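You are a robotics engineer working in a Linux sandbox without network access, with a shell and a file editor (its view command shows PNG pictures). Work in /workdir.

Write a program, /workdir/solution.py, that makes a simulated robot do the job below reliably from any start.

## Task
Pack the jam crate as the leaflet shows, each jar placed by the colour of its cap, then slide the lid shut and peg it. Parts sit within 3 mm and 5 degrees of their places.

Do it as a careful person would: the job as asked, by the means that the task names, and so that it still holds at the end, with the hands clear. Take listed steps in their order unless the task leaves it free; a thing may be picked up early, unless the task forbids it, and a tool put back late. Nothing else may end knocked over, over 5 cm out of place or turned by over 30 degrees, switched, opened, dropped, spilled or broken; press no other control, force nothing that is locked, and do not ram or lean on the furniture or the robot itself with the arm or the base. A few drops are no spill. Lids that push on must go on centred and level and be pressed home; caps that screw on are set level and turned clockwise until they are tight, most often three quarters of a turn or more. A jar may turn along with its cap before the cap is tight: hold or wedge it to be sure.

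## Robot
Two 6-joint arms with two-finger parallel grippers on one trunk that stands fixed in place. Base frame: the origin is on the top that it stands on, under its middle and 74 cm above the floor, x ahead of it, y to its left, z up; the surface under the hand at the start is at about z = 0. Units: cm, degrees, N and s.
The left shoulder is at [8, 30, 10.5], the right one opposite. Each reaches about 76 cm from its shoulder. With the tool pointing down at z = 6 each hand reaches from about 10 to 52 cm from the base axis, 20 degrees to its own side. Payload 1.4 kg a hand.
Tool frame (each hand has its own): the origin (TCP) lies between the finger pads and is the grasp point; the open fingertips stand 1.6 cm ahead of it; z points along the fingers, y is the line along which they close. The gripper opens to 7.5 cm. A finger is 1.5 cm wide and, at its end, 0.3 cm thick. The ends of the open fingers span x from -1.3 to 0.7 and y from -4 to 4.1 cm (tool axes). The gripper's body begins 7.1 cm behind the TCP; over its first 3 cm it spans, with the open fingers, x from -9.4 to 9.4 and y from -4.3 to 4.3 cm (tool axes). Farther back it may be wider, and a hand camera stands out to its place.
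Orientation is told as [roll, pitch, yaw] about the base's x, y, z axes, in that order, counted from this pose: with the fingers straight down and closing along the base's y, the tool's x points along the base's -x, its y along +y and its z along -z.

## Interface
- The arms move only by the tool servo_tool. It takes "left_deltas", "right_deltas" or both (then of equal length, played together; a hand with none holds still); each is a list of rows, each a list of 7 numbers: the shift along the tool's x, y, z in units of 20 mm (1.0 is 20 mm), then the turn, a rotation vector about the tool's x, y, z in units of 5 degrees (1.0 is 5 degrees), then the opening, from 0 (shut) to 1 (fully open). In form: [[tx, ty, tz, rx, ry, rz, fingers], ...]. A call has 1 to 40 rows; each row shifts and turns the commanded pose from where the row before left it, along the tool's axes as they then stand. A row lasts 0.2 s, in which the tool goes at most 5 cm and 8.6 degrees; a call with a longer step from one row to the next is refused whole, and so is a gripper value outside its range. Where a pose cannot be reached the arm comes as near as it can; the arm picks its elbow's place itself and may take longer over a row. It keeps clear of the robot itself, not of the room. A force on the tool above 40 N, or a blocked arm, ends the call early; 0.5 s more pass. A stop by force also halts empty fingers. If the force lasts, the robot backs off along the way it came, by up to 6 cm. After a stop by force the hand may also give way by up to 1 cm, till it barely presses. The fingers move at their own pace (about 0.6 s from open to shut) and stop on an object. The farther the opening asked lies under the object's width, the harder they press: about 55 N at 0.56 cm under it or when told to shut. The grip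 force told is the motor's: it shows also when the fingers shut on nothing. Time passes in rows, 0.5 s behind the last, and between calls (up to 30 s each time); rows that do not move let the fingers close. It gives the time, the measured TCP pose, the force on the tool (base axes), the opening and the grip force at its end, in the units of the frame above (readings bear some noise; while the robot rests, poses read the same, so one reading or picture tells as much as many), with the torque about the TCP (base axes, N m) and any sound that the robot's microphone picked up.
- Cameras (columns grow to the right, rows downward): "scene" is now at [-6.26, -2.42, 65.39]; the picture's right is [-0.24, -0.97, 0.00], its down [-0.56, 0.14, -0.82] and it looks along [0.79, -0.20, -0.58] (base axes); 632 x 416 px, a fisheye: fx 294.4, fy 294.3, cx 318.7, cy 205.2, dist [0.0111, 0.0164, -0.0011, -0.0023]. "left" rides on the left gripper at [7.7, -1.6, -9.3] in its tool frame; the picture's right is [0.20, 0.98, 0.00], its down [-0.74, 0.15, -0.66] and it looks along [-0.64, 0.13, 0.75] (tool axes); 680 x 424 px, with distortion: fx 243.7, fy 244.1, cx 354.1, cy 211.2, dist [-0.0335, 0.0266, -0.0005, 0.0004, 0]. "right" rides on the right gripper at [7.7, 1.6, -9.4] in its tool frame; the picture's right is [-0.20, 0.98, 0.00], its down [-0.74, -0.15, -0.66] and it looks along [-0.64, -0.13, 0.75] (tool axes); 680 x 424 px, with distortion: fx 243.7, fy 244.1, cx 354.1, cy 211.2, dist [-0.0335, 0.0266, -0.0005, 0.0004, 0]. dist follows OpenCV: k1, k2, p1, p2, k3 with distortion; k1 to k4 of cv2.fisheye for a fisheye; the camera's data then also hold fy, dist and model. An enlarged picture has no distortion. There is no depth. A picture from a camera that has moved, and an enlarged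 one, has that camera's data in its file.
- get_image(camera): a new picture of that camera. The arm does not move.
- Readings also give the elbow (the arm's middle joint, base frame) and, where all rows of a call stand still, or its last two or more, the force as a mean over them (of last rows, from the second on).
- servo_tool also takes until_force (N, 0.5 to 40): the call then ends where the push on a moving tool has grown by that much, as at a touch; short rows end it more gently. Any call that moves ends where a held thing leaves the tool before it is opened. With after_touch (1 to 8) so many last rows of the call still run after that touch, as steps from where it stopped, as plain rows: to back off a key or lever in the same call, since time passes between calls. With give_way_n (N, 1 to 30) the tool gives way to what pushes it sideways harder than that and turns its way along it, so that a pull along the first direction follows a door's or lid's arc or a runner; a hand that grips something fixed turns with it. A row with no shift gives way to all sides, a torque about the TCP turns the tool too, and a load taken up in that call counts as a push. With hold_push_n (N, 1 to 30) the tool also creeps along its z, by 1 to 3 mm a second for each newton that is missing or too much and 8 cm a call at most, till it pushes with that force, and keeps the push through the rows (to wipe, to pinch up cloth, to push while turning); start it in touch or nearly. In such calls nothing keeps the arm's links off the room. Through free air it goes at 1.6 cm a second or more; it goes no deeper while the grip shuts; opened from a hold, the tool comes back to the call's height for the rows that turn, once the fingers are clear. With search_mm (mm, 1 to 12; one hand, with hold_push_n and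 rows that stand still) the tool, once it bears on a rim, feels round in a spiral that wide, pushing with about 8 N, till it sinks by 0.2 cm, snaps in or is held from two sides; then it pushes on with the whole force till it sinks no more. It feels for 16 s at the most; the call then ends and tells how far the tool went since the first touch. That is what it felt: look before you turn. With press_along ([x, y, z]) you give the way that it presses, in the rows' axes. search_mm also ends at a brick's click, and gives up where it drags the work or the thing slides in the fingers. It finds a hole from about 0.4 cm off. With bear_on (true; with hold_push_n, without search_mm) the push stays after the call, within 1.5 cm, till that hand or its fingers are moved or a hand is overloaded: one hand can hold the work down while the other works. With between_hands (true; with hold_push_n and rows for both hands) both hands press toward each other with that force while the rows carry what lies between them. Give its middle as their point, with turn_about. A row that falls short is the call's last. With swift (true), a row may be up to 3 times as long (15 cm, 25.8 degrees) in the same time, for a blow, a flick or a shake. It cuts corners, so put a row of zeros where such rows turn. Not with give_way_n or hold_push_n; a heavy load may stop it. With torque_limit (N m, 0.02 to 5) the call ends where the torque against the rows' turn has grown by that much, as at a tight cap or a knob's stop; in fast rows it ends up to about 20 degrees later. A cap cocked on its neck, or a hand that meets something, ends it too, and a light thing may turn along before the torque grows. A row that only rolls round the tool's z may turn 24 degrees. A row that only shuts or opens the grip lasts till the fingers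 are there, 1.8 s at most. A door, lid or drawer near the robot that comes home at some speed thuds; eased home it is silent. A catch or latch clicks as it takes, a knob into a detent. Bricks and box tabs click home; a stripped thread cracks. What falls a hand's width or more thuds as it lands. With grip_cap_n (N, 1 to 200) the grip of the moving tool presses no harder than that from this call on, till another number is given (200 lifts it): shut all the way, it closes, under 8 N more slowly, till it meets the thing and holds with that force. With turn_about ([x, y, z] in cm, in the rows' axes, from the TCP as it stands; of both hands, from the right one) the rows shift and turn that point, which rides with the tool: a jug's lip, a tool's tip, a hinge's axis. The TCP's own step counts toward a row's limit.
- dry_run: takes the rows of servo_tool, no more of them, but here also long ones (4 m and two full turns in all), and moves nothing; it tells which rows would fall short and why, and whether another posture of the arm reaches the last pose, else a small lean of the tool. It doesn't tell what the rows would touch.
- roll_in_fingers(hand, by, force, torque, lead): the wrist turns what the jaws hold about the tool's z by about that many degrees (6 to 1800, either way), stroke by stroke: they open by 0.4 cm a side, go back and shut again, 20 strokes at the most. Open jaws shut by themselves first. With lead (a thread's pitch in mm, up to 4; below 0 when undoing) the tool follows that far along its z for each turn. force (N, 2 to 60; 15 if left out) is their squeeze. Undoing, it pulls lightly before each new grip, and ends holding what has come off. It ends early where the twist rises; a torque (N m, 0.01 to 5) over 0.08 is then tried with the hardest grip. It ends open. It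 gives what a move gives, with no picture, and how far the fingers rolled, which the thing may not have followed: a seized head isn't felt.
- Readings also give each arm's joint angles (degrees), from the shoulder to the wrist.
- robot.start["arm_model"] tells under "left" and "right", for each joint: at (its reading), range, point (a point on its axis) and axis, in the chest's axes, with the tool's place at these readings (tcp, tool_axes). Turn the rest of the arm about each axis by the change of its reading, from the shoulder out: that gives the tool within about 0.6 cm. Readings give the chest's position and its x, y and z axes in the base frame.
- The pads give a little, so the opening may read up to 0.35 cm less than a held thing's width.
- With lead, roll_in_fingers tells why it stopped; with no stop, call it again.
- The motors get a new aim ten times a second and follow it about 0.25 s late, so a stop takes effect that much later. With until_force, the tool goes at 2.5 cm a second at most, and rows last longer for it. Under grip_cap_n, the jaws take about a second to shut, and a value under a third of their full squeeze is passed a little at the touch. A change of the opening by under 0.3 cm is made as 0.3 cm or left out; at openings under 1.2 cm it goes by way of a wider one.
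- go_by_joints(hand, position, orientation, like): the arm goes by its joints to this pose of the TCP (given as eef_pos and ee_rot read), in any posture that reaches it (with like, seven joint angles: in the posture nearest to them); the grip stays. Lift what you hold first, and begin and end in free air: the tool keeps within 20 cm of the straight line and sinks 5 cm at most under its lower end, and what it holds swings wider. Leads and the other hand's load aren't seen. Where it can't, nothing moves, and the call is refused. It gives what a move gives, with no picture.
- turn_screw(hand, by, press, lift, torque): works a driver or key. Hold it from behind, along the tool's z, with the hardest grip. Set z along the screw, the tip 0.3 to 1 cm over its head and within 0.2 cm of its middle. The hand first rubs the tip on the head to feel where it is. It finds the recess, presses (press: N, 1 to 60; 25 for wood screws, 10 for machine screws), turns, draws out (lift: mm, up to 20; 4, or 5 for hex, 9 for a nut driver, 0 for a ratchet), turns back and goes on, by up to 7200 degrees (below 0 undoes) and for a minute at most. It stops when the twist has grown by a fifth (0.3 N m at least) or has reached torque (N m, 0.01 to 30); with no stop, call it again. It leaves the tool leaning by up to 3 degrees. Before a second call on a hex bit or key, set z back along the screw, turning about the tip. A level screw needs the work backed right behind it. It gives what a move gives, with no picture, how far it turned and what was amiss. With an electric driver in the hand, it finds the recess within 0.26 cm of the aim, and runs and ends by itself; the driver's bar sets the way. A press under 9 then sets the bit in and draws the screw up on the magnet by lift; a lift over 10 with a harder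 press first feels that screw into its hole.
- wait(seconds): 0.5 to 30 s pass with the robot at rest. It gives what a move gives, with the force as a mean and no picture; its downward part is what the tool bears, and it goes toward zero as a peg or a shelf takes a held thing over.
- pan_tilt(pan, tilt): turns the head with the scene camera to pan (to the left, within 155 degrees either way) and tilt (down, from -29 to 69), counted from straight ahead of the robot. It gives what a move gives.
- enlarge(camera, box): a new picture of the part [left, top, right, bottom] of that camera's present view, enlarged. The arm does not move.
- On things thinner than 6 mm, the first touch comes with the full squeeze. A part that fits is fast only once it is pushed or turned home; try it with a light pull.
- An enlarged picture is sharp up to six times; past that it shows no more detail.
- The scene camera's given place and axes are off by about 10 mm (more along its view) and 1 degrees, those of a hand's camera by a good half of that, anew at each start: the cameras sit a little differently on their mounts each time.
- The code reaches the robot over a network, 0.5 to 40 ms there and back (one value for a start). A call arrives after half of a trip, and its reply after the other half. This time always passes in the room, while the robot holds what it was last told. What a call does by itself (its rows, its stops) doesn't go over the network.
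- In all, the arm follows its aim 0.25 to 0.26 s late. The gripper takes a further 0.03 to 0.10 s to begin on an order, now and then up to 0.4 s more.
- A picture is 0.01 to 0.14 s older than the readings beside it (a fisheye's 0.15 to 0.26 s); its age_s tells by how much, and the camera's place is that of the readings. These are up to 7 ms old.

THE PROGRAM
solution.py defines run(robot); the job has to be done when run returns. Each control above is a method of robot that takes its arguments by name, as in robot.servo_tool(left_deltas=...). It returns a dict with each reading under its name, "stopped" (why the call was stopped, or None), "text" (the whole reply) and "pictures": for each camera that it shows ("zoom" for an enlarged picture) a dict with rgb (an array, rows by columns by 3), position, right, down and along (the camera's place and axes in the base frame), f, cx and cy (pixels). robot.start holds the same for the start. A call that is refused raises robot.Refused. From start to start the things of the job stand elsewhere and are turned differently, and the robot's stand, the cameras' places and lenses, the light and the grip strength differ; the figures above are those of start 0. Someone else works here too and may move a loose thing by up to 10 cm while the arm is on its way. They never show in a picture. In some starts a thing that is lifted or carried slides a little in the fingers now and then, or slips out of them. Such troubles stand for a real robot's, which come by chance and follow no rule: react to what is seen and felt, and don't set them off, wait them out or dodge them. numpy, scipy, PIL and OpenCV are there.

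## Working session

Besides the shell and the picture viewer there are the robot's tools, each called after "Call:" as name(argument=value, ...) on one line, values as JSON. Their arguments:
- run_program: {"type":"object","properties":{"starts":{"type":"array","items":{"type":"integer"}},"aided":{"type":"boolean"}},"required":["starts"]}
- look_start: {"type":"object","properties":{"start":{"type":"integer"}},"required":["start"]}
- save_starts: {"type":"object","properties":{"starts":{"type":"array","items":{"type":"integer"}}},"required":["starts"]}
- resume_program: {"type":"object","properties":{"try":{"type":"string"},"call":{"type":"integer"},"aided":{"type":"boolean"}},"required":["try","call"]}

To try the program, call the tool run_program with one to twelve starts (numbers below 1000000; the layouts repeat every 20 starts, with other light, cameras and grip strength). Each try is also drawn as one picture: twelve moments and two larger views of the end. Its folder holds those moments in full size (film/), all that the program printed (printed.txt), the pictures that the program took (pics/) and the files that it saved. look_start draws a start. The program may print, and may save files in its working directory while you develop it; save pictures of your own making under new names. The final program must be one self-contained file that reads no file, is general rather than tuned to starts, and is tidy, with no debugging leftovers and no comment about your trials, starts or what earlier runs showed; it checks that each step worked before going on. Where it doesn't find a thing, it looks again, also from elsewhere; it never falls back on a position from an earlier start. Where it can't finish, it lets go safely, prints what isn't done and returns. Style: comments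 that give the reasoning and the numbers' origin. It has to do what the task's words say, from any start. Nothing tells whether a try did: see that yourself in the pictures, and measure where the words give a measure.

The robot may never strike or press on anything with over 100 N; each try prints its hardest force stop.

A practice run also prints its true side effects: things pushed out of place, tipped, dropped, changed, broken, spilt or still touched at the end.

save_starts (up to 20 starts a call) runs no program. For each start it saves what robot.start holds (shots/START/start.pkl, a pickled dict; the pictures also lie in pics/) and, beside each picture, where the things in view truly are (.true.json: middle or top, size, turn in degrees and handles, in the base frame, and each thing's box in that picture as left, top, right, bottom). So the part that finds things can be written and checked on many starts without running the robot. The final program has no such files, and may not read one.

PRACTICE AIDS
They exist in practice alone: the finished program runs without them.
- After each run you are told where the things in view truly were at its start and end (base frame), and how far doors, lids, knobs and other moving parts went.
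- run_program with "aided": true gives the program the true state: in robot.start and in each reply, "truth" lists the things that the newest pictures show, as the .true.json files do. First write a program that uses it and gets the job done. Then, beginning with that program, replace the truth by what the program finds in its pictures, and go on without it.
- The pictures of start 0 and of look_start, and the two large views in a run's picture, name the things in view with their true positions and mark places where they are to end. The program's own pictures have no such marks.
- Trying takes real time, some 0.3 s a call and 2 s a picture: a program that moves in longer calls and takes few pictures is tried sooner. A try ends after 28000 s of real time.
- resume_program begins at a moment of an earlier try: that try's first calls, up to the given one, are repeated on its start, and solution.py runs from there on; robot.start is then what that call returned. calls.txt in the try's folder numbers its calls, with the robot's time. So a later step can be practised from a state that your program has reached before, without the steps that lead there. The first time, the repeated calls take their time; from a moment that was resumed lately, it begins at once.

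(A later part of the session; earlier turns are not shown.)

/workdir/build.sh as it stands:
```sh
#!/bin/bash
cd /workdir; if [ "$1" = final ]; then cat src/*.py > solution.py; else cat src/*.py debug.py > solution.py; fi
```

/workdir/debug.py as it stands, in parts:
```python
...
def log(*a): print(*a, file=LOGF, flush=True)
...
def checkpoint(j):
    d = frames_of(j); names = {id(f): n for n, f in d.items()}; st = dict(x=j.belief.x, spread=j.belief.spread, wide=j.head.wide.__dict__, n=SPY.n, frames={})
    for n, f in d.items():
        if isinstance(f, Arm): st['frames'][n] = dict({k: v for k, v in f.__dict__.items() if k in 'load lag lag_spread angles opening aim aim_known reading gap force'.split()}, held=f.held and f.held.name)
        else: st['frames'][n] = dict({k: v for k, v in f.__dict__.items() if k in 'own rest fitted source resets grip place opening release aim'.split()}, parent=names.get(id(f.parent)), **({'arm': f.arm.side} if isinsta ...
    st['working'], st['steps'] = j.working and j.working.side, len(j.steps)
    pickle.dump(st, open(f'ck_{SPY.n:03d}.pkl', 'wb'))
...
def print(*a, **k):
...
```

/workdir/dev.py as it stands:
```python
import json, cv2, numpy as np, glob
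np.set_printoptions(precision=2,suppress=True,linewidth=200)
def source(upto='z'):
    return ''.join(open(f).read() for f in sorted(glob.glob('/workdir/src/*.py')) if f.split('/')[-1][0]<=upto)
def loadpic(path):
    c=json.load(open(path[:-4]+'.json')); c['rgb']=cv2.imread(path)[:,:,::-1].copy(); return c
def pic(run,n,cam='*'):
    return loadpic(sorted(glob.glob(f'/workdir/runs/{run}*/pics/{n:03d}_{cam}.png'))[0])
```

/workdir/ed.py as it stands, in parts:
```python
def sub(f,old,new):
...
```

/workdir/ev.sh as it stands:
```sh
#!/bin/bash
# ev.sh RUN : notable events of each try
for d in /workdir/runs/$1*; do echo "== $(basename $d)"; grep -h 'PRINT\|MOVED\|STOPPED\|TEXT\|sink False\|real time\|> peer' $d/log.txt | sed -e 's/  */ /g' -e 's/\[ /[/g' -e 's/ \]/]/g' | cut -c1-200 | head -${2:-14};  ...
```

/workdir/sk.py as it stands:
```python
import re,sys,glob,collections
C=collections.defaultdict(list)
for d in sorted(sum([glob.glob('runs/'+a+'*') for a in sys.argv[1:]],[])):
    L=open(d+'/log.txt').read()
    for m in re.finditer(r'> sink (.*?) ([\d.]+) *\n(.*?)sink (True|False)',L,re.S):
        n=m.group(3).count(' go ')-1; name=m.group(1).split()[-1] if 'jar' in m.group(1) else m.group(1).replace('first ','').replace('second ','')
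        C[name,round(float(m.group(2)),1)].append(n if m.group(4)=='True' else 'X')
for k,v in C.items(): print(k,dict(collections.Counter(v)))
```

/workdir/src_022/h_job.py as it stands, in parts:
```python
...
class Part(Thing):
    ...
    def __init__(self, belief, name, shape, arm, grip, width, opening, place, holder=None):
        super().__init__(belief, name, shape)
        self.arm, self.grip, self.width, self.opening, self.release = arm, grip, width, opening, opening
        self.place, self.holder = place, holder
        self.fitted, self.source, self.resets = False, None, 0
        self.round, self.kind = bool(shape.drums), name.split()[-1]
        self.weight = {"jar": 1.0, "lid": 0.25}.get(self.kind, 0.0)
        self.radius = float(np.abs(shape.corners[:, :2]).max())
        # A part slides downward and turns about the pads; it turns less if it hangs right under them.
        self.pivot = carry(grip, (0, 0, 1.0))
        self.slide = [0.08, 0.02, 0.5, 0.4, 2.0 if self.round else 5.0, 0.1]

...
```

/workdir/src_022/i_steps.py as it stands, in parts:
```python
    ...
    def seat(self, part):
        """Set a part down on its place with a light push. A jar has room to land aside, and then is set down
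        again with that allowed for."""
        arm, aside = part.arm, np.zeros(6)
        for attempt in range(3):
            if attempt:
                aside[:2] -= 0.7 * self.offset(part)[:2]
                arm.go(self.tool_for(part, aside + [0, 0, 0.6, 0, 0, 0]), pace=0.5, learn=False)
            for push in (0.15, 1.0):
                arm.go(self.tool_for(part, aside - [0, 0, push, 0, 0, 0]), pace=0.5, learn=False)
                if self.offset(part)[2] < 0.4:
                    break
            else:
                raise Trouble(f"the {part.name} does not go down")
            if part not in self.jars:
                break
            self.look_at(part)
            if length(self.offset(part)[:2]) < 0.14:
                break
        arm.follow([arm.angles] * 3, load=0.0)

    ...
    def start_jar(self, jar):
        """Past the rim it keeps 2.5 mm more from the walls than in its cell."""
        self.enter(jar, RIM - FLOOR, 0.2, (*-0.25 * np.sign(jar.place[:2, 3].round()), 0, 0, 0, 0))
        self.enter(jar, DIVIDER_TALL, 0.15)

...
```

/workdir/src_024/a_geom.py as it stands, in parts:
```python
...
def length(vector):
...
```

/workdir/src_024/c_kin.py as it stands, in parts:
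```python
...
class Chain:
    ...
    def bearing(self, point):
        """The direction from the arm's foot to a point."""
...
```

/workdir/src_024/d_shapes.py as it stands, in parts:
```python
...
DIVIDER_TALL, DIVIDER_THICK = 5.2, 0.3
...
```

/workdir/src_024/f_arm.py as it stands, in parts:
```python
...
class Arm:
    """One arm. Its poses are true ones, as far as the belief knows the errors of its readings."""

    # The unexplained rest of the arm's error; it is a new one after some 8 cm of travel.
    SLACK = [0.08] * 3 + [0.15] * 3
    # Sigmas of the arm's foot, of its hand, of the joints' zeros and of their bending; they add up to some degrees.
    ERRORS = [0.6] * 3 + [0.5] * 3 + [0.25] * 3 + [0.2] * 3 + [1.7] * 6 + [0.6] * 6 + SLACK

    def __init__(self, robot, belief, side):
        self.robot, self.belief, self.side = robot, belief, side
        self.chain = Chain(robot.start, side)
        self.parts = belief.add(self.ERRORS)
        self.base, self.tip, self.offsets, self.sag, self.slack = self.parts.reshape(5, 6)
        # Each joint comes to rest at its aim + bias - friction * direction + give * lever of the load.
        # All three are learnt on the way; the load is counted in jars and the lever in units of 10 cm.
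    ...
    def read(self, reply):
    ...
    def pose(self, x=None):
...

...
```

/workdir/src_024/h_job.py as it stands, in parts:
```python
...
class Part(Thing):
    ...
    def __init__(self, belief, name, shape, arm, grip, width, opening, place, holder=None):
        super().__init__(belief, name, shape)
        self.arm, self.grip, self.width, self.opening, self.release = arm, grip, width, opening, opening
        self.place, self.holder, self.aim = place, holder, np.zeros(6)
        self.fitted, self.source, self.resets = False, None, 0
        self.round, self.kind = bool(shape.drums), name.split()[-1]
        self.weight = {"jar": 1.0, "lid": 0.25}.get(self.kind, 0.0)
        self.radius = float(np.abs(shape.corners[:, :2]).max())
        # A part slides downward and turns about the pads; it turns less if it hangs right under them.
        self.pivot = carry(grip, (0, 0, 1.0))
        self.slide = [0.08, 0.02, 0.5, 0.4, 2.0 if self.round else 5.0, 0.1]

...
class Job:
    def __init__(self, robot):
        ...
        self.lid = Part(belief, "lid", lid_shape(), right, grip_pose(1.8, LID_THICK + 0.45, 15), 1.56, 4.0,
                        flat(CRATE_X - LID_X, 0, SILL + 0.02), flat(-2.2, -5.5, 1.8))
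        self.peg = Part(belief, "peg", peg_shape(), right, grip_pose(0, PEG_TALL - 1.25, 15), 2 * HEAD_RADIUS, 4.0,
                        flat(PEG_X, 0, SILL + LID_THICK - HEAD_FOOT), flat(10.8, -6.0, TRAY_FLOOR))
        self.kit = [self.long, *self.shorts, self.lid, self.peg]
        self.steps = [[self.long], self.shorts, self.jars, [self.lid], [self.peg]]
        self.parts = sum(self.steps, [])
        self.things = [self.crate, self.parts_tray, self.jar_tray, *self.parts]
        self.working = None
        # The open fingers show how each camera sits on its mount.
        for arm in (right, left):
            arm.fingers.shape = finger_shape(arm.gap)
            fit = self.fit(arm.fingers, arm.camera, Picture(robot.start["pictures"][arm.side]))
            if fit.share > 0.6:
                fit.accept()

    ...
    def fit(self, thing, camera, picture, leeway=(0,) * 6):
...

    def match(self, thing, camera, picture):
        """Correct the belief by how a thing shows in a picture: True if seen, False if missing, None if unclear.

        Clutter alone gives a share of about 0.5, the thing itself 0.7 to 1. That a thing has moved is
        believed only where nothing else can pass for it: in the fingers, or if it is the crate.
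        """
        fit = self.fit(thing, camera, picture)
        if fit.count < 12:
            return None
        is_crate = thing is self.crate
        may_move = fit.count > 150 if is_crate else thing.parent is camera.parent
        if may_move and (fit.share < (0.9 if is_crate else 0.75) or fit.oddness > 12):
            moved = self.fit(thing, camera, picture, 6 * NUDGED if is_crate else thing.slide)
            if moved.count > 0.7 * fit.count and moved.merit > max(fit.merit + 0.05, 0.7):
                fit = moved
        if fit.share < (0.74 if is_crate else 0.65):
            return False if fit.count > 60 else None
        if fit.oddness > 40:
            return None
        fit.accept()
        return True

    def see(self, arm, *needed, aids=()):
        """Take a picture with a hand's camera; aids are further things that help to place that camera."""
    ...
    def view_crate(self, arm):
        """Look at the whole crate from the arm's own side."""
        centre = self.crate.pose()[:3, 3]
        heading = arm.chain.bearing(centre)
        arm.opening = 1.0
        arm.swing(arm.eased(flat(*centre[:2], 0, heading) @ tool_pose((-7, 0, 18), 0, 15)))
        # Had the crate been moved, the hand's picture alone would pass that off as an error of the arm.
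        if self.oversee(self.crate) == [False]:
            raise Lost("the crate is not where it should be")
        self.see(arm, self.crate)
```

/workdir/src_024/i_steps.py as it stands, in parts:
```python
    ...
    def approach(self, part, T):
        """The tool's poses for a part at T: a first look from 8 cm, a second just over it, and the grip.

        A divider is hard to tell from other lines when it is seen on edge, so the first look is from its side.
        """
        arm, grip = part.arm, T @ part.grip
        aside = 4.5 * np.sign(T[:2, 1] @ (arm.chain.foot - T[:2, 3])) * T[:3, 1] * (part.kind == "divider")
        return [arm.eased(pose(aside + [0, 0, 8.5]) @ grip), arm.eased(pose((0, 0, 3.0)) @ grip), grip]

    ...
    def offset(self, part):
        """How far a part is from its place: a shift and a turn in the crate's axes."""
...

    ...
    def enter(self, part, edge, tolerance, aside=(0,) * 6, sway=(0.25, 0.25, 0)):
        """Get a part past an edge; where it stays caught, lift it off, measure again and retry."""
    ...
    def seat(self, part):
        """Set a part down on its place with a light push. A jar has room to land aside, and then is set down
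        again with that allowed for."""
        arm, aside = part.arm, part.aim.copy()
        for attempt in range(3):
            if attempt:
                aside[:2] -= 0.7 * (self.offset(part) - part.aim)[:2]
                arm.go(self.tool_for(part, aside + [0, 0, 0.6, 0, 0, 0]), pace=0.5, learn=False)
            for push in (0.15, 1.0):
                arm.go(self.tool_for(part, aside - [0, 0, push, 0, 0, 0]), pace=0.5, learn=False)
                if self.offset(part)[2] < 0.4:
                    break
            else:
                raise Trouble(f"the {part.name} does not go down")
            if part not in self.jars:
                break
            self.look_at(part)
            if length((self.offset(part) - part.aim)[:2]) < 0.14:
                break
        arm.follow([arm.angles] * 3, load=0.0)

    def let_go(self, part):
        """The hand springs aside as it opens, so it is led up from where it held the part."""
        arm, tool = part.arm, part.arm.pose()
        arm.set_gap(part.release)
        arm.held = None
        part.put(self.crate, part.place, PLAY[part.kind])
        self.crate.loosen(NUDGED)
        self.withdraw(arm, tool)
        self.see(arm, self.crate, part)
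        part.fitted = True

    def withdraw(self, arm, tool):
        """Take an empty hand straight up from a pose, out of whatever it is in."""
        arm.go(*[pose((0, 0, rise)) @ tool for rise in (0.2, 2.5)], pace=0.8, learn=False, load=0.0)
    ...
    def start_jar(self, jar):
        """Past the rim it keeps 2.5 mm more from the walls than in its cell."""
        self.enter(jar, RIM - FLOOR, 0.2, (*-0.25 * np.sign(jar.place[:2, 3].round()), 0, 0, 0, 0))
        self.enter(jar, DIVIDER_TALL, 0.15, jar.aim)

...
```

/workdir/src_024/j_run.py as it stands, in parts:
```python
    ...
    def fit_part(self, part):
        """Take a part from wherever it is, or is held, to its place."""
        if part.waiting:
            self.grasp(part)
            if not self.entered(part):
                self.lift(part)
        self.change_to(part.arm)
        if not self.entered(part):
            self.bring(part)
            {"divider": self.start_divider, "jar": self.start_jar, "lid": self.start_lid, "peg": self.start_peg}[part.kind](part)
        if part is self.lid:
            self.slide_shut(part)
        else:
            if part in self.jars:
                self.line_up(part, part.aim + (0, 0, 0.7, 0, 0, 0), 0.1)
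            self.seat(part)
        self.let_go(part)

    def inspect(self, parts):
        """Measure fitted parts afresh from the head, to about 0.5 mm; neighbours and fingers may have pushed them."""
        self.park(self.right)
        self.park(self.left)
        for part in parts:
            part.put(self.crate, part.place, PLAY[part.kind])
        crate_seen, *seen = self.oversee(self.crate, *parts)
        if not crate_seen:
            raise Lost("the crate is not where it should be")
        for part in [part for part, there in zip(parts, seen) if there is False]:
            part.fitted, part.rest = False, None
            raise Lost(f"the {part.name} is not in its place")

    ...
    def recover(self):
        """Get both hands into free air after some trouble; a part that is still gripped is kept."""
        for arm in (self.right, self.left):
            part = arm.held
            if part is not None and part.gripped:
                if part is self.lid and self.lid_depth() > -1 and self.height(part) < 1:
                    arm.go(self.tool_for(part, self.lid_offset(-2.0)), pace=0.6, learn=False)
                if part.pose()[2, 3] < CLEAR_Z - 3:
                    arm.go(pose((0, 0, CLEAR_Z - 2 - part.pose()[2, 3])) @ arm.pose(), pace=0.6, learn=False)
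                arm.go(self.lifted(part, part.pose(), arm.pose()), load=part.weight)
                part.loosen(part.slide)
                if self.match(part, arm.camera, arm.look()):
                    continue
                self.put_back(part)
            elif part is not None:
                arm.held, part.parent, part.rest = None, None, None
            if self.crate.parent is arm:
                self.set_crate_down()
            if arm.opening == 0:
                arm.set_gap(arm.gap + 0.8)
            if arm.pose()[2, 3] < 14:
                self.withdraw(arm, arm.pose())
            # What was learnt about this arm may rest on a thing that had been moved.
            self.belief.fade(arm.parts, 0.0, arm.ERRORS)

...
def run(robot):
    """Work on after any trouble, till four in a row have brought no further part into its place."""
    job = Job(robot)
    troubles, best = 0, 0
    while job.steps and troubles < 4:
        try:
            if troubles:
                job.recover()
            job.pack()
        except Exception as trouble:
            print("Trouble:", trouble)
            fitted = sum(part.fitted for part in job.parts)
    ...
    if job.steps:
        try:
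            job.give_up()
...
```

```bash
cd /workdir; python3 js2.py 022; python3 js2.py 024; python3 sk.py 022 024; grep -h "PROBE.*red" runs/024*/log.txt | sed -e 's/  */ /g' -e 's/\[ /[/g' -e 's/ \]/]/g' -e 's/PROBE true crate[^|]*//' | cut -c1-260
```

```text
n  belief_xy  belief_tilt  true_xy tilt  after_xy  inspect_xy
red 12
  mean [ 1.33  0.06 -0.04 -0.18 -0.39  0.04  0.03  0.17  0.04  0.05 -0.08  0.07]
  sd   [0.62 0.07 0.06 0.19 0.15 0.05 0.05 0.37 0.07 0.07 0.04 0.09]
purple 12
  mean [ 1.42 -0.11 -0.09 -0.21  0.08 -0.08 -0.01  0.58 -0.3   0.03 -0.01  0.02]
  sd   [0.76 0.08 0.08 0.2  0.26 0.03 0.09 0.49 0.11 0.1  0.06 0.06]
yellow 12
  mean [ 1.    0.04 -0.01  0.24 -0.18  0.    0.03  0.33 -0.02  0.05  0.01  0.04]
  sd   [0.   0.05 0.06 0.32 0.17 0.08 0.08 0.47 0.06 0.09 0.06 0.06]
green 12
  mean [ 1.33 -0.    0.01  0.23 -0.27 -0.02 -0.    0.17  0.    0.   -0.1   0.01]
  sd   [0.62 0.06 0.06 0.19 0.17 0.04 0.07 0.37 0.05 0.08 0.04 0.06]
blue 12
  mean [ 1.67 -0.13 -0.09 -0.17  0.11 -0.09  0.07  1.25 -0.29  0.13 -0.01  0.15]
  sd   [0.85 0.07 0.1  0.62 0.39 0.07 0.11 0.6  0.09 0.13 0.06 0.11]
orange 12
  mean [ 1.    0.   -0.01  0.12 -0.16 -0.    0.09  1.17 -0.02  0.15 -0.01  0.15]
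  sd   [0.   0.11 0.09 0.44 0.18 0.09 0.06 0.55 0.09 0.08 0.07 0.05]
n  belief_xy  belief_tilt  true_xy tilt  after_xy  inspect_xy
red 11
  mean [ 1.18  0.01 -0.04 -0.12 -0.2  -0.01  0.01  0.   -0.01  0.01 -0.09  0.01]
  sd   [0.57 0.07 0.07 0.27 0.23 0.07 0.07 0.   0.07 0.07 0.07 0.04]
purple 11
  mean [ 1.36 -0.1  -0.12 -0.27 -0.02 -0.06 -0.03  0.18 -0.3  -0.04 -0.04  0.  ]
  sd   [0.64 0.06 0.1  0.23 0.24 0.06 0.06 0.39 0.05 0.09 0.07 0.08]
yellow 11
  mean [ 1.27  0.05 -0.04  0.23 -0.31 -0.   -0.09  0.   -0.   -0.09  0.   -0.08]
  sd   [0.62 0.09 0.09 0.21 0.18 0.05 0.08 0.   0.05 0.08 0.07 0.06]
green 11
  mean [ 1.36 -0.03 -0.    0.09 -0.08 -0.05 -0.    0.   -0.04  0.02 -0.09  0.01]
  sd   [0.77 0.07 0.06 0.14 0.17 0.09 0.08 0.   0.08 0.06 0.03 0.07]
blue 11
  mean [ 1.18 -0.07 -0.03  0.27 -0.05 -0.07 -0.02  0.09 -0.29 -0.01 -0.06  0.01]
  sd   [0.39 0.08 0.09 0.22 0.15 0.05 0.07 0.29 0.06 0.11 0.03 0.08]
orange 11
  mean [ 1.36 -0.01  0.01  0.31 -0.14 -0.02 -0.03  0.27 -0.06 -0.05 -0.02 -0.03]
  sd   [0.64 0.09 0.09 0.18 0.17 0.06 0.07 0.45 0.09 0.11 0.07 0.08]
('long divider', 8.4) {0: 23}
('long divider', 4.4) {0: 20, 2: 2, 1: 1}
('short divider', 8.4) {0: 46}
('short divider', 5.2) {0: 45, 1: 1}
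('jar', 8.4) {0: 138, 1: 1}
('jar', 5.2) {0: 136, 1: 2, 2: 1}
('peg', 1.9) {1: 13, 0: 10, 2: 2}
('peg', 1.4) {1: 8, 0: 15, 'X': 2}
('short divider', 2.6) {0: 22}
393 | red [-0.15 -0.04] | pur [-0.15 0.05] | yel [-0.05 -0.25] | gre [-0.05 -0.04] | blu [-0.15 -0.05] | ora [0.05 0.05] | fir [-0.05 0.05 -0.] yaw -1.0 | sec [-0.05 0.05 -0.] yaw 1.0 | lon [-0.1 0. -0.]
422 | red [-0.15 -0.04] | pur [-0.15 0.05] | yel [-0.05 0.05] | gre [-0.05 -0.04] | blu [-0.15 -0.05] | ora [0.05 0.05] | fir [-0.05 -0.05 -0.] yaw -1.0 | sec [0.05 0.05 -0.] yaw 0.0 | lon [-0.1 0. -0.]
396 | red [-0.11 -0.06] | pur [-0.1 -0.14] | yel [-0.2 -0.06] | gre [-0.19 -0.17] | blu [-0.09 0.06] | ora [0.01 -0.15] | fir [-0.05 -0.01 0.] yaw 2.0 | sec [-0.04 -0.1 0.] yaw 1.0 | lon [-0.1 -0. 0.]
387 | red [0.05 -0.06] | pur [-0.05 -0.04] | yel [0.05 -0.15] | gre [-0.15 -0.06] | blu [-0.05 -0.04] | ora [-0.14 -0.15] | fir [-0.15 -0.06 -0.] yaw 0.0 | sec [-0.05 -0.15 -0.] yaw 0.0 | lon [0. -0.1 -0.]
392 | red [-0.1 0.05] | pur [0. -0.05] | yel [0. -0.05] | gre [-0.1 0.15] | blu [-0.2 -0.25] | ora [-0.2 -0.25] | fir [-0.15 0. 0.] yaw -1.0 | sec [-0.15 0. 0.] yaw -1.0 | lon [-0.1 0. 0.]
424 | red [-0.15 -0.06] | pur [-0.05 0.06] | yel [-0.05 -0.15] | gre [-0.05 0.04] | blu [-0.14 -0.15] | ora [-0.05 -0.05] | fir [-0.15 -0.06 -0.] yaw 0.0 | sec [-0.15 0.05 -0.] yaw 0.0 | lon [-0.1 -0. -0.]
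384 | red [-0.1 0.05] | pur [-0.2 -0.05] | yel [-0.1 -0.05] | gre [-0.1 0.05] | blu [-0.1 0.15] | ora [-0.1 0.05] | fir [-0.05 0. 0.] yaw 0.0 | sec [-0.05 0. 0.] yaw 0.0 | lon [0. 0. 0.]
404 | red [-0.15 0.04] | pur [-0.05 0.06] | yel [0.05 -0.05] | gre [-0.05 0.04] | blu [-0.05 -0.04] | ora [-0.15 -0.05] | fir [0.05 -0.05 -0.] yaw 0.0 | sec [0.05 -0.05 -0.] yaw 1.0 | lon [0. -0.1 -0.]
389 | red [-0.15 -0.04] | pur [0.05 -0.06] | yel [0.05 -0.05] | gre [0.05 0.06] | blu [-0.05 0.04] | ora [0.05 -0.05] | fir [-0.05 -0.05 -0.] yaw 3.0 | sec [0.05 0.05 -0.] yaw -2.0 | lon [0.1 -0. -0.]
399 | red [-0.09 0.07] | pur [-0.09 -0.06] | yel [0. -0.05] | gre [-0.11 -0.04] | blu [-0.2 0.14] | ora [-0.1 0.05] | fir [-0.16 -0.09 0.] yaw -1.0 | sec [-0.05 -0. 0.] yaw 0.0 | lon [-0.1 0. 0.]
395 | red [-0.05 -0.06] | pur [-0.15 -0.05] | yel [0.05 -0.15] | gre [-0.15 0.14] | blu [-0.14 -0.15] | ora [-0.05 0.05] | fir [-0.15 -0.06 -0.] yaw 0.0 | sec [-0.05 -0.05 -0.] yaw 0.0 | lon [-0.1 -0. -0.]
376 | red [-0.01 0.04] | pur [-0.01 0.16] | yel [0.1 -0.14] | gre [-0.1 0.03] | blu [-0.09 0.06] | ora [0.1 0.05] | fir [-0.05 -0.01 0.] yaw 0.0 | sec [-0.05 0. 0.] yaw 0.0 | lon [-0.1 -0. 0.]
376 | red [-0.11 0.04] | pur [-0. -0.04] | yel [-0. -0.15] | gre [-0.1 0.03] | blu [-0.09 -0.04] | ora [-0.09 -0.16] | fir [-0.05 -0.01 0.] yaw 3.0 | sec [-0.05 0. 0.] yaw -1.0 | lon [-0.1 -0. 0.]
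```

```bash
cd /workdir; cat > ir.py <<'EOF'
import re,sys,glob,numpy as np
np.set_printoptions(precision=2,suppress=True,linewidth=200)
f=lambda t:np.array(t.split(),float); E=[]
for d in sorted(glob.glob('runs/'+sys.argv[1]+'*')):
    for a,b in re.findall(r'(INSPECT \| red.*)\n(.*PROBE.*)',open(d+'/log.txt').read()):
        A=np.array([f(x) for x in re.findall(r'\| \w+ \[(.*?)\]',a)]); B=np.array([f(x)[:2] for x in re.findall(r'\| \w+ \[(.*?)\]',b)][:6])
        if len(B)==6:
            E.append(A-B)
            if np.linalg.norm(B,axis=1).max()>0.235 or np.linalg.norm(A,axis=1).max()>0.19: print(d[-7:],'est',*A,'\n       true',*B)
E=np.array(E); print('mean',*E.mean(0)); print('sd',*E.std(0))
EOF
python3 ir.py 024; ./ev.sh 024 6 0 | grep -v "real time" | head -60
```

```text
start48 est [-0.12  0.02] [-0.09  0.03] [-0.02 -0.21] [-0.1   0.02] [-0.11 -0.07] [0.04 0.02] 
       true [-0.15 -0.04] [-0.15  0.05] [-0.05 -0.25] [-0.05 -0.04] [-0.15 -0.05] [0.05 0.05]
start49 est [-0.11  0.  ] [-0.1  -0.08] [-0.14  0.05] [-0.16 -0.11] [-0.02  0.09] [ 0.08 -0.07] 
       true [-0.11 -0.06] [-0.1  -0.14] [-0.2  -0.06] [-0.19 -0.17] [-0.09  0.06] [ 0.01 -0.15]
start51 est [-0.1  -0.01] [ 0.02 -0.01] [-0.03 -0.07] [-0.09  0.14] [-0.07 -0.19] [-0.12 -0.2 ] 
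       true [-0.1   0.05] [ 0.   -0.05] [ 0.   -0.05] [-0.1   0.15] [-0.2  -0.25] [-0.2  -0.25]
start51 est [-0.1  -0.01] [ 0.02 -0.01] [-0.03 -0.07] [-0.08  0.14] [-0.07 -0.19] [-0.04 -0.01] 
       true [-0.15 -0.06] [-0.05  0.06] [-0.05 -0.15] [-0.05  0.04] [-0.14 -0.15] [-0.05 -0.05]
start54 est [-0.19  0.06] [-0.03  0.09] [ 0.01 -0.05] [-0.09  0.04] [-0.06 -0.  ] [-0.11  0.01] 
       true [-0.15  0.04] [-0.05  0.06] [ 0.05 -0.05] [-0.05  0.04] [-0.05 -0.04] [-0.15 -0.05]
start56 est [0.02 0.1 ] [ 0.04 -0.13] [ 0.1  -0.07] [-0.09 -0.05] [-0.13  0.07] [-0.08  0.02] 
       true [-0.09  0.07] [-0.09 -0.06] [ 0.   -0.05] [-0.11 -0.04] [-0.2   0.14] [-0.1   0.05]
mean [0.01 0.02] [0.03 0.01] [0.01 0.03] [-0.    0.01] [0.05 0.01] [0.03 0.02]
sd [0.05 0.04] [0.04 0.06] [0.04 0.05] [0.04 0.05] [0.03 0.05] [0.04 0.05]
== 024_start48
36 MOVED crate [-0.11 0.88 0.09 -0.08 0.06 0.15]
456 PRINT Trouble: the crate is not where it should be
526 PRINT The crate is packed, shut and pegged.
== 024_start49
474 PRINT The crate is packed, shut and pegged.
== 024_start50
465 PRINT The crate is packed, shut and pegged.
== 024_start51
500 PRINT The crate is packed, shut and pegged.
== 024_start52
52 PRINT Trouble: the long divider is not where it should be
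73 PRINT Trouble: the long divider is not where it should be
96 PRINT Trouble: the long divider is not where it should be
117 PRINT Trouble: the long divider is not where it should be
120 PRINT Not done: long divider, first short divider, second short divider, red jar, purple jar, yellow jar, green jar, blue jar, orange jar, lid, peg
== 024_start53
322 MOVED crate [-0.16 0.2 0.02 0.07 0.01 0.28]
458 PRINT Trouble: the crate is not where it should be
480 PRINT The crate is packed, shut and pegged.
== 024_start54
341 MOVED blue jar [0.18 0.05 -0.58 0.38 -1.94 -0.]
422 MOVED lid [0.14 -0.02 -0.62 -0.1 -4.24 0.05]
482 PRINT The crate is packed, shut and pegged.
== 024_start55
38 MOVED crate [-0.05 -0.29 0.02 0.05 -0.15 -0.22]
464 PRINT The crate is packed, shut and pegged.
== 024_start56
438 PRINT Trouble: the crate is not where it should be
494 PRINT Trouble: the crate is not where it should be
516 PRINT The crate is packed, shut and pegged.
== 024_start57
474 PRINT The crate is packed, shut and pegged.
== 024_start58
452 PRINT The crate is packed, shut and pegged.
== 024_start59
453 PRINT The crate is packed, shut and pegged.
```

```bash
cd /workdir; cat > /tmp/p3.py <<'EOF'
import sys; sys.path.insert(0,'/workdir')
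from ed import *
sub('src/f_arm.py','[1.7] * 6 + [0.6] * 6','[2.4] * 6 + [0.8] * 6')
sub('src/h_job.py','''        if fit.share < (0.74 if is_crate else 0.65):
            return False if fit.count > 60 else None
        if fit.oddness > 40:
            return None
''','''        if fit.share < 0.65 and fit.count > 60:
            return False
        # Half a match is not enough for the crate, which has many parallel edges.
        if fit.share < (0.74 if is_crate else 0.65) or fit.oddness > 40:
            return None
''')
sub('src/i_steps.py','''        self.see(arm, self.crate, part)
        part.fitted = True
''','''        part.fitted = True
        if not self.match(part, arm.camera, self.see(arm, aids=[self.crate])):
            self.inspect([part])
''')
sub('src/j_run.py','if there is False]:','if not there]:')
sub('src/h_job.py','''        self.working = None
        # The open''','''        self.working, self.slant = None, 0
        # The open''')
sub('src/h_job.py','heading = arm.chain.bearing(centre)\n','heading = arm.chain.bearing(centre) + 12 * self.slant\n')
sub('src/i_steps.py','pose(aside + [0, 0, 8.5])','pose(aside + [0, 2 * self.slant, 8.5])')
sub('src/j_run.py','''        """Get both hands into free air after some trouble; a part that is still gripped is kept."""
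''','''        """Get both hands into free air after some trouble; a part that is still gripped is kept."""
        # The next looks are taken a little to one side, so that a misleading view is not met twice.
        self.slant = {0: 1, 1: -1, -1: 0}[self.slant]
''')
sub('src/j_run.py','till four in a row','till five in a row'); sub('src/j_run.py','troubles < 4','troubles < 5')
# the aim offsets are no longer needed
sub('src/h_job.py','self.place, self.holder, self.aim = place, holder, np.zeros(6)','self.place, self.holder = place, holder')
sub('src/i_steps.py','arm, aside = part.arm, part.aim.copy()','arm, aside = part.arm, np.zeros(6)')
sub('src/i_steps.py','0.7 * (self.offset(part) - part.aim)[:2]','0.7 * self.offset(part)[:2]')
sub('src/i_steps.py','length((self.offset(part) - part.aim)[:2]) < 0.14','length(self.offset(part)[:2]) < 0.14')
sub('src/i_steps.py','self.enter(jar, DIVIDER_TALL, 0.15, jar.aim)','self.enter(jar, DIVIDER_TALL, 0.15)')
sub('src/j_run.py','part.aim + (0, 0, 0.7, 0, 0, 0)','(0, 0, 0.7, 0, 0, 0)')
sub('debug.py',"opening release aim'","opening release'")
EOF
python3 /tmp/p3.py && ./build.sh && for n in 0 4 18; do OMP_NUM_THREADS=1 python3 mock.py $n 2>&1 | tail -2; done; grep -h "sink \|peg   " runs/024_start4[89]/log.txt | tail -30 | cut -c1-150
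```

```text
406 The crate is packed, shut and pegged.
layout 0 robot time 396 calls 212 pics 194 cpu 16
406 The crate is packed, shut and pegged.
layout 4 robot time 404 calls 212 pics 194 cpu 16
538 Not done: peg
layout 18 robot time 530 calls 280 pics 258 cpu 21
 212 t=299 > sink purple jar 5.2  
        sink True offset [-0.04 -0.04  4.72 -0.09  0.01 -0.14] height 4.72
 244 t=336 > sink yellow jar 8.370000000000001  
        sink True offset [-0.06 -0.23  7.71  0.16 -0.01 -0.13] height 7.72
 250 t=343 > sink yellow jar 5.2  
        sink True offset [-0.03 -0.08  4.73 -0.04  0.12 -0.13] height 4.74
 280 t=382 > sink green jar 8.370000000000001  
        sink True offset [ 0.37  0.38  7.93  0.2  -0.17  0.06] height 7.94
 284 t=386 > sink green jar 5.2  
        sink True offset [ 0.08  0.01  4.57 -0.03 -0.09  0.07] height 4.58
 325 t=430 > sink blue jar 8.370000000000001  
        sink True offset [-0.25  0.21  7.75  0.09 -0.03  0.08] height 7.76
 331 t=436 > sink blue jar 5.2  
        sink True offset [ 0.01 -0.05  4.74  0.03 -0.3   0.12] height 4.76
 366 t=480 > sink orange jar 8.370000000000001  
        sink True offset [ 0.03  0.2   7.77 -0.08  0.08  0.04] height 7.78
 374 t=488 > sink orange jar 5.2  
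        sink True offset [ 0.12 -0.08  4.67  0.18 -0.12  0.13] height 4.68
 441 fit peg              share 0.90 n  33 odd   2.9 shift [-0.15  0.18 -0.04  0.24  0.11  0.03]  0.2s
 443 fit peg              share 0.91 n  39 odd   1.4 shift [-0.08  0.03 -0.1  -0.04  0.07  0.  ]  0.3s
 445 fit peg              share 0.90 n  41 odd   1.8 shift [-0.13  0.02 -0.05  0.03  0.05  0.06]  0.3s
 449 fit peg              share 0.97 n  26 odd   3.1 shift [-0.17  0.03 -0.06  0.03  0.28  0.04]  0.4s
 451 fit peg              share 0.96 n  28 odd   0.7 shift [-0.08  0.02 -0.04  0.04  0.22  0.  ]  0.5s
 455 fit peg              share 1.00 n  27 odd   0.5 shift [-0.06  0.01 -0.05 -0.01 -0.06  0.  ]  0.2s
 460 t=593 > sink peg 1.95  
        sink True offset [-0.11  0.02  1.43  0.04 -0.14  0.11] height 1.43
 463 t=602 > sink peg 1.45  
        sink True offset [-0.04  0.07  0.99  0.03 -0.12  0.11] height 0.99
 472 fit peg              share 0.89 n  28 odd   0.1 shift [-0.03  0.01  0.   -0.14 -0.15  0.  ]  0.1s
 474 fit peg              share 0.94 n  46 odd   0.3 shift [ 0.03  0.02 -0.   -0.07  0.04  0.01]  0.1s
```

```bash
cd /workdir; cat mock.py; OMP_NUM_THREADS=1 python3 mock.py 18 2>&1 | tail -8; ls /tmp/mock* 2>/dev/null | head -3; grep -n "PRINT" -B6 $(ls -t /tmp/*/log.txt log.txt 2>/dev/null | head -1) | head -40 | cut -c1-160
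```

```text
"""Kinematic smoke test: perfect arms, fits that confirm the belief. usage: mock.py layouts.."""
import sys,pickle,json,os,traceback,time
import numpy as np
src=open('/workdir/solution.py').read()
os.makedirs('/tmp/mock',exist_ok=True); os.chdir('/tmp/mock')
G={}; exec(compile(src,'/workdir/solution.py','exec'),G); globals().update({k:v for k,v in G.items() if not k.startswith('__')})
def fake_search(sight,spread,**k):
    n=len(sight.samples(np.zeros(6))[0])
    return np.zeros(6),np.linalg.inv(np.linalg.inv(spread)+np.eye(6)*100),(1.0,n)
G['search']=fake_search
def fake_refine(sights,x,spread,*a,**k):
    x,c,s=fake_search(sights[0],spread); return x,c,(s,)
G['refine']=fake_refine
JAM=dict(red='strawberry',yellow='quince',purple='plum',green='gooseberry',orange='apricot',blue='blueberry')
G['coloured']=lambda picture,colour: colour
G['Job'].cap_fits=lambda *a: True
def fake_sweep(picture,camera,shape,poses,area,count,paint=None):
    ext=np.ptp(shape.corners,axis=0)
    if paint: return [flat(*t['centre'][:2],.4) for t in TR if JAM[paint[0]] in t['name']]
    t=min([t for t in TR if t.get('size') and 'divider' not in t['name']],key=lambda t:abs(np.array(t['size'][:2])-ext[:2]).sum())
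    return [flat(*t['centre'][:2],0,t['yaw'])]
G['sweep']=fake_sweep
class Refused(Exception): pass
class Robot:
    Refused=Refused
    def __init__(s,n):
        s.start=pickle.load(open(f'/workdir/shots/{n}/start.pkl','rb')); s.ch={k:Chain(s.start,k) for k in ('left','right')}
        s.q={k:c.rest.copy() for k,c in s.ch.items()}; s.T={k:c.tool for k,c in s.ch.items()}; s.gap=dict(left=7.5,right=7.5); s.t=0; s.calls=0; s.pics=0
        s.scene=json.load(open('/workdir/runs/009_start16/pics/008_scene.json')); s.scene['rgb']=np.zeros((416,632,3),np.uint8)
        s.zoom=json.load(open('/workdir/runs/009_start16/pics/009_zoom.json')); s.zoom['rgb']=np.zeros((632,632,3),np.uint8); s.low=99
    def reply(s):
        r=dict(stopped=None,text='',time=s.t); s.calls+=1
        for k in s.T:
            r[k+'_eef_pos']=s.T[k][:3,3].tolist(); r[k+'_ee_rot']=Rotation.from_matrix(s.T[k][:3,:3]@DOWN).as_euler('xyz',degrees=True).tolist()
            q=np.zeros(7); q[s.ch[k].real]=s.q[k]; r[k+'_joint angles']=q.tolist(); r[k+'_force']=[0,0,0]; r[k+'_finger_gap']=s.gap[k]; r[k+'_finger_force']=0
        return r
    def to(s,k,T):
        q=s.ch[k].solve(T,s.q[k]); assert q is not None and s.ch[k].room(q)>-.01,('reach',k,T[:3,3],q)
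        s.q[k],s.T[k]=q,T
    def servo_tool(s,**kw):
        for k in s.T:
            rows=kw.get(k+'_deltas',[]); assert len(rows)<=40
            for r in rows:
                r=np.array(r); assert length(r[:3])*2<=5.001 and length(r[3:6])*5<=8.6,r
                s.to(k,s.T[k]@nudge(np.r_[r[:3]*2,r[3:6]*5])); s.t+=.2
                w=0
                if G['JOB']:
                    J=G['JOB'][-1]; a=getattr(J,k); tcp=a.pose_at(s.q[k],J.belief.x)[:3,3]
                    if tcp[2]<8.5 and abs(carry(inverse(J.crate.pose()),tcp)[:2]-0).max()>6 and not J.long.fitted and length(tcp[:2]-J.crate.pose()[:2,3])<11: w=1.0
                    for p in J.kit+J.jars:
                        if p.rest is not None and (length((p.pose()@p.grip)[:3,3]-tcp)<(2.5 if 'jar' in p.name else 1.2) or p is a.held): w=p.width
                s.gap[k]=max(r[6]*7.5,w if s.gap[k]>=w-1e-6 else 0)
        s.t+=.5; return s.reply()
    def go_by_joints(s,hand,position,orientation,**k):
        s.to(hand,pose(position,Rotation.from_euler('xyz',orientation,degrees=True).as_matrix()@DOWN)); return s.reply()
    def pan_tilt(s,**k): return s.reply()
    def wait(s,seconds): s.t+=seconds; return s.reply()
    def get_image(s,camera): s.pics+=1; return dict(text='',pictures={camera:s.scene if camera=='scene' else s.start['pictures'][camera]})
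    def enlarge(s,camera,box): s.pics+=1; return dict(text='',pictures={'zoom':s.zoom if camera=='scene' else s.start['pictures'][camera]})
G['Fit'].accept=G['_Fit_accept']
_ai=Arm.__init__
def ai(self,*a): _ai(self,*a); self.lag[:]=0; self.lag_spread*=1e-6
Arm.__init__=ai
for n in map(int,sys.argv[1:]):
    TR=[]
    for f in ('scene','left','right'): TR+=[t for t in json.load(open(f'/workdir/shots/{n}/pics/000_{f}.true.json'))['things'] if not any(t['centre']==u['centre'] for u in TR)]
    G['JOB'].clear(); r=Robot(n); t=time.time()
    try: G['run'](r)
    except Exception: G['_print'](''.join(traceback.format_exc().splitlines(True)[-7:]))
    G['_print']('layout',n,'robot time',round(r.t),'calls',r.calls,'pics',r.pics,'cpu',round(time.time()-t))
406 Trouble: the peg is not in its place
439 Trouble: the peg is not in its place
472 Trouble: the peg is not in its place
505 Trouble: the peg is not in its place
538 Trouble: the peg is not in its place
538 Not done: peg
layout 18 robot time 530 calls 280 pics 258 cpu 21
ck_028.pkl
ck_029.pkl
ck_030.pkl
633- 403 go right [ 23.   -12.07  16.  ] miss [ 0. -0. -0.] [-0.  0.  0.] F [0. 0. 0.] gap 4.0
634- 404 fit crate            share 1.00 n 222 odd   0.0 shift [0. 0. 0. 0. 0. 0.]  0.0s
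635- 404 fit peg              share 1.00 n  29 odd   0.0 shift [0. 0. 0. 0. 0. 0.]  0.0s
636- 404 t=392 > inspect 
637- 406 fit crate            share 1.00 n 205 odd   0.0 shift [0. 0. 0. 0. 0. 0.]  0.0s
638- 406 fit peg              share 1.00 n  11 odd   0.0 shift [0. 0. 0. 0. 0. 0.]  0.0s
639:406 PRINT Trouble: the peg is not in its place
--
685- 436 go right [ 23.   -12.07  16.  ] miss [ 0.  0. -0.] [-0.  0.  0.] F [0. 0. 0.] gap 4.0
686- 437 fit crate            share 1.00 n 222 odd   0.0 shift [0. 0. 0. 0. 0. 0.]  0.0s
687- 437 fit peg              share 1.00 n  29 odd   0.0 shift [0. 0. 0. 0. 0. 0.]  0.0s
688- 437 t=425 > inspect 
689- 439 fit crate            share 1.00 n 205 odd   0.0 shift [0. 0. 0. 0. 0. 0.]  0.0s
690- 439 fit peg              share 1.00 n  11 odd   0.0 shift [0. 0. 0. 0. 0. 0.]  0.0s
691:439 PRINT Trouble: the peg is not in its place
--
737- 469 go right [ 23.   -12.07  16.  ] miss [ 0.  0. -0.] [-0.  0.  0.] F [0. 0. 0.] gap 4.0
738- 470 fit crate            share 1.00 n 222 odd   0.0 shift [0. 0. 0. 0. 0. 0.]  0.0s
739- 470 fit peg              share 1.00 n  29 odd   0.0 shift [0. 0. 0. 0. 0. 0.]  0.0s
740- 470 t=459 > inspect 
741- 472 fit crate            share 1.00 n 205 odd   0.0 shift [0. 0. 0. 0. 0. 0.]  0.0s
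742- 472 fit peg              share 1.00 n  11 odd   0.0 shift [0. 0. 0. 0. 0. 0.]  0.0s
743:472 PRINT Trouble: the peg is not in its place
--
789- 502 go right [ 23.   -12.07  16.  ] miss [ 0.  0. -0.] [-0.  0.  0.] F [0. 0. 0.] gap 4.0
790- 503 fit crate            share 1.00 n 222 odd   0.0 shift [0. 0. 0. 0. 0. 0.]  0.0s
791- 503 fit peg              share 1.00 n  29 odd   0.0 shift [0. 0. 0. 0. 0. 0.]  0.0s
792- 503 t=492 > inspect 
793- 505 fit crate            share 1.00 n 205 odd   0.0 shift [0. 0. 0. 0. 0. 0.]  0.0s
794- 505 fit peg              share 1.00 n  11 odd   0.0 shift [0. 0. 0. 0. 0. 0.]  0.0s
795:505 PRINT Trouble: the peg is not in its place
--
841- 535 go right [ 23.   -12.07  16.  ] miss [ 0.  0. -0.] [-0.  0.  0.] F [0. 0. 0.] gap 4.0
842- 536 fit crate            share 1.00 n 222 odd   0.0 shift [0. 0. 0. 0. 0. 0.]  0.0s
843- 536 fit peg              share 1.00 n  29 odd   0.0 shift [0. 0. 0. 0. 0. 0.]  0.0s
844- 536 t=525 > inspect 
845- 538 fit crate            share 1.00 n 205 odd   0.0 shift [0. 0. 0. 0. 0. 0.]  0.0s
846- 538 fit peg              share 1.00 n  11 odd   0.0 shift [0. 0. 0. 0. 0. 0.]  0.0s
847:538 PRINT Trouble: the peg is not in its place
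848- 538 t=530 > give_up
```

```bash
cd /workdir; for d in runs/02[24]*; do grep -A6 '> inspect' $d/log.txt | grep 'fit peg' | cut -c26-52 | tr '\n' ' '; done; echo; grep -h "INSPECT | peg\|INSPECT | lid" runs/024*/log.txt | cut -c5-60 | paste - - ; grep -h "PROBE.*peg\|PROBE.*lid" runs/024*/log.txt | sed 's/.*|//' | paste - -
```

```text
 share 0.96 n  44 odd   0.9  share 0.93 n  45 odd   0.4  share 0.97 n  44 odd   0.4  share 0.98 n  46 odd   1.1  share 0.97 n  56 odd   3.3  share 0.98 n  56 odd   3.2  share 0.98 n  56 odd   2.4  share 0.97 n  45 odd   1.5  share 0.95 n  55 odd   1.9  share 0.98 n  45 odd   0.3  share 0.97 n  46 odd   0.2  share 0.98 n  45 odd   1.3  share 0.97 n  45 odd   1.5  share 0.93 n  43 odd   0.2  share 0.94 n  46 odd   0.3  share 0.95 n  46 odd   1.0  share 0.95 n  44 odd   0.1  share 0.98 n  45 odd   0.1  share 0.92 n  56 odd   1.3  share 0.94 n  45 odd   0.5  share 0.96 n  44 odd   0.3  share 0.95 n  44 odd   1.3  share 0.97 n  44 odd   0.6  share 0.95 n  44 odd   1.1 
INSPECT | lid [-0.14  0.01] 0.47	INSPECT | peg [0.02 0.  ] 0.08
INSPECT | lid [-0.11  0.03] 0.41	INSPECT | peg [0.02 0.01] 0.12
INSPECT | lid [-0.12  0.02] 0.41	INSPECT | peg [0.05 0.01] 0.19
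INSPECT | lid [-0.12 -0.06] 0.46	INSPECT | peg [0.01 0.  ] 0.07
INSPECT | lid [-0.12 -0.07] 0.46	INSPECT | peg [0.01 0.01] 0.07
INSPECT | lid [-0.09  0.03] 0.34	INSPECT | peg [0.04 0.02] 0.23
INSPECT | lid [-0.12  0.02] 0.43	INSPECT | peg [0.03 0.01] 0.16
INSPECT | lid [-0.12  0.  ] 0.42	INSPECT | peg [0.03 0.  ] 0.11
INSPECT | lid [-0.13 -0.02] 0.43	INSPECT | peg [0.05 0.01] 0.26
INSPECT | lid [-0.16  0.03] 0.56	INSPECT | peg [0.03 0.01] 0.17
INSPECT | lid [-0.1  -0.07] 0.41	INSPECT | peg [0.05 0.  ] 0.18
 lid [-0.15  0.09  0.02]	 peg [0.   0.03 0.07]
 lid [-0.15  0.02  0.03]	 peg [-0.09 -0.06  0.07]
 lid [-0.15  0.01  0.02]	 peg [ 0.   -0.13  0.07]
 lid [-0.15 -0.1   0.03]	 peg [-0.1  -0.1   0.07]
 lid [-0.05  0.    0.03]	 peg [0.   0.   0.07]
 lid [-0.05  0.01  0.02]	 peg [ 0.   -0.03  0.07]
 lid [-0.05  0.09  0.02]	 peg [0.   0.03 0.07]
 lid [-0.05  0.08  0.03]	 peg [0.01 0.06 0.07]
 lid [-0.15  0.01  0.02]	 peg [ 0.   -0.03  0.07]
 lid [-0.15  0.12  0.03]	 peg [0.   0.04 0.07]
 lid [-0.15 -0.08  0.03]	 peg [ 0.01 -0.06  0.07]
```

```bash
cd /workdir; sed -i 's/np.eye(6)\*100),(1.0,n)/np.eye(6)*100),(1.0,2*n)/' mock.py; OMP_NUM_THREADS=1 python3 mock.py 18 2>&1 | tail -2
```

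```text
406 The crate is packed, shut and pegged.
layout 18 robot time 397 calls 212 pics 194 cpu 16
```

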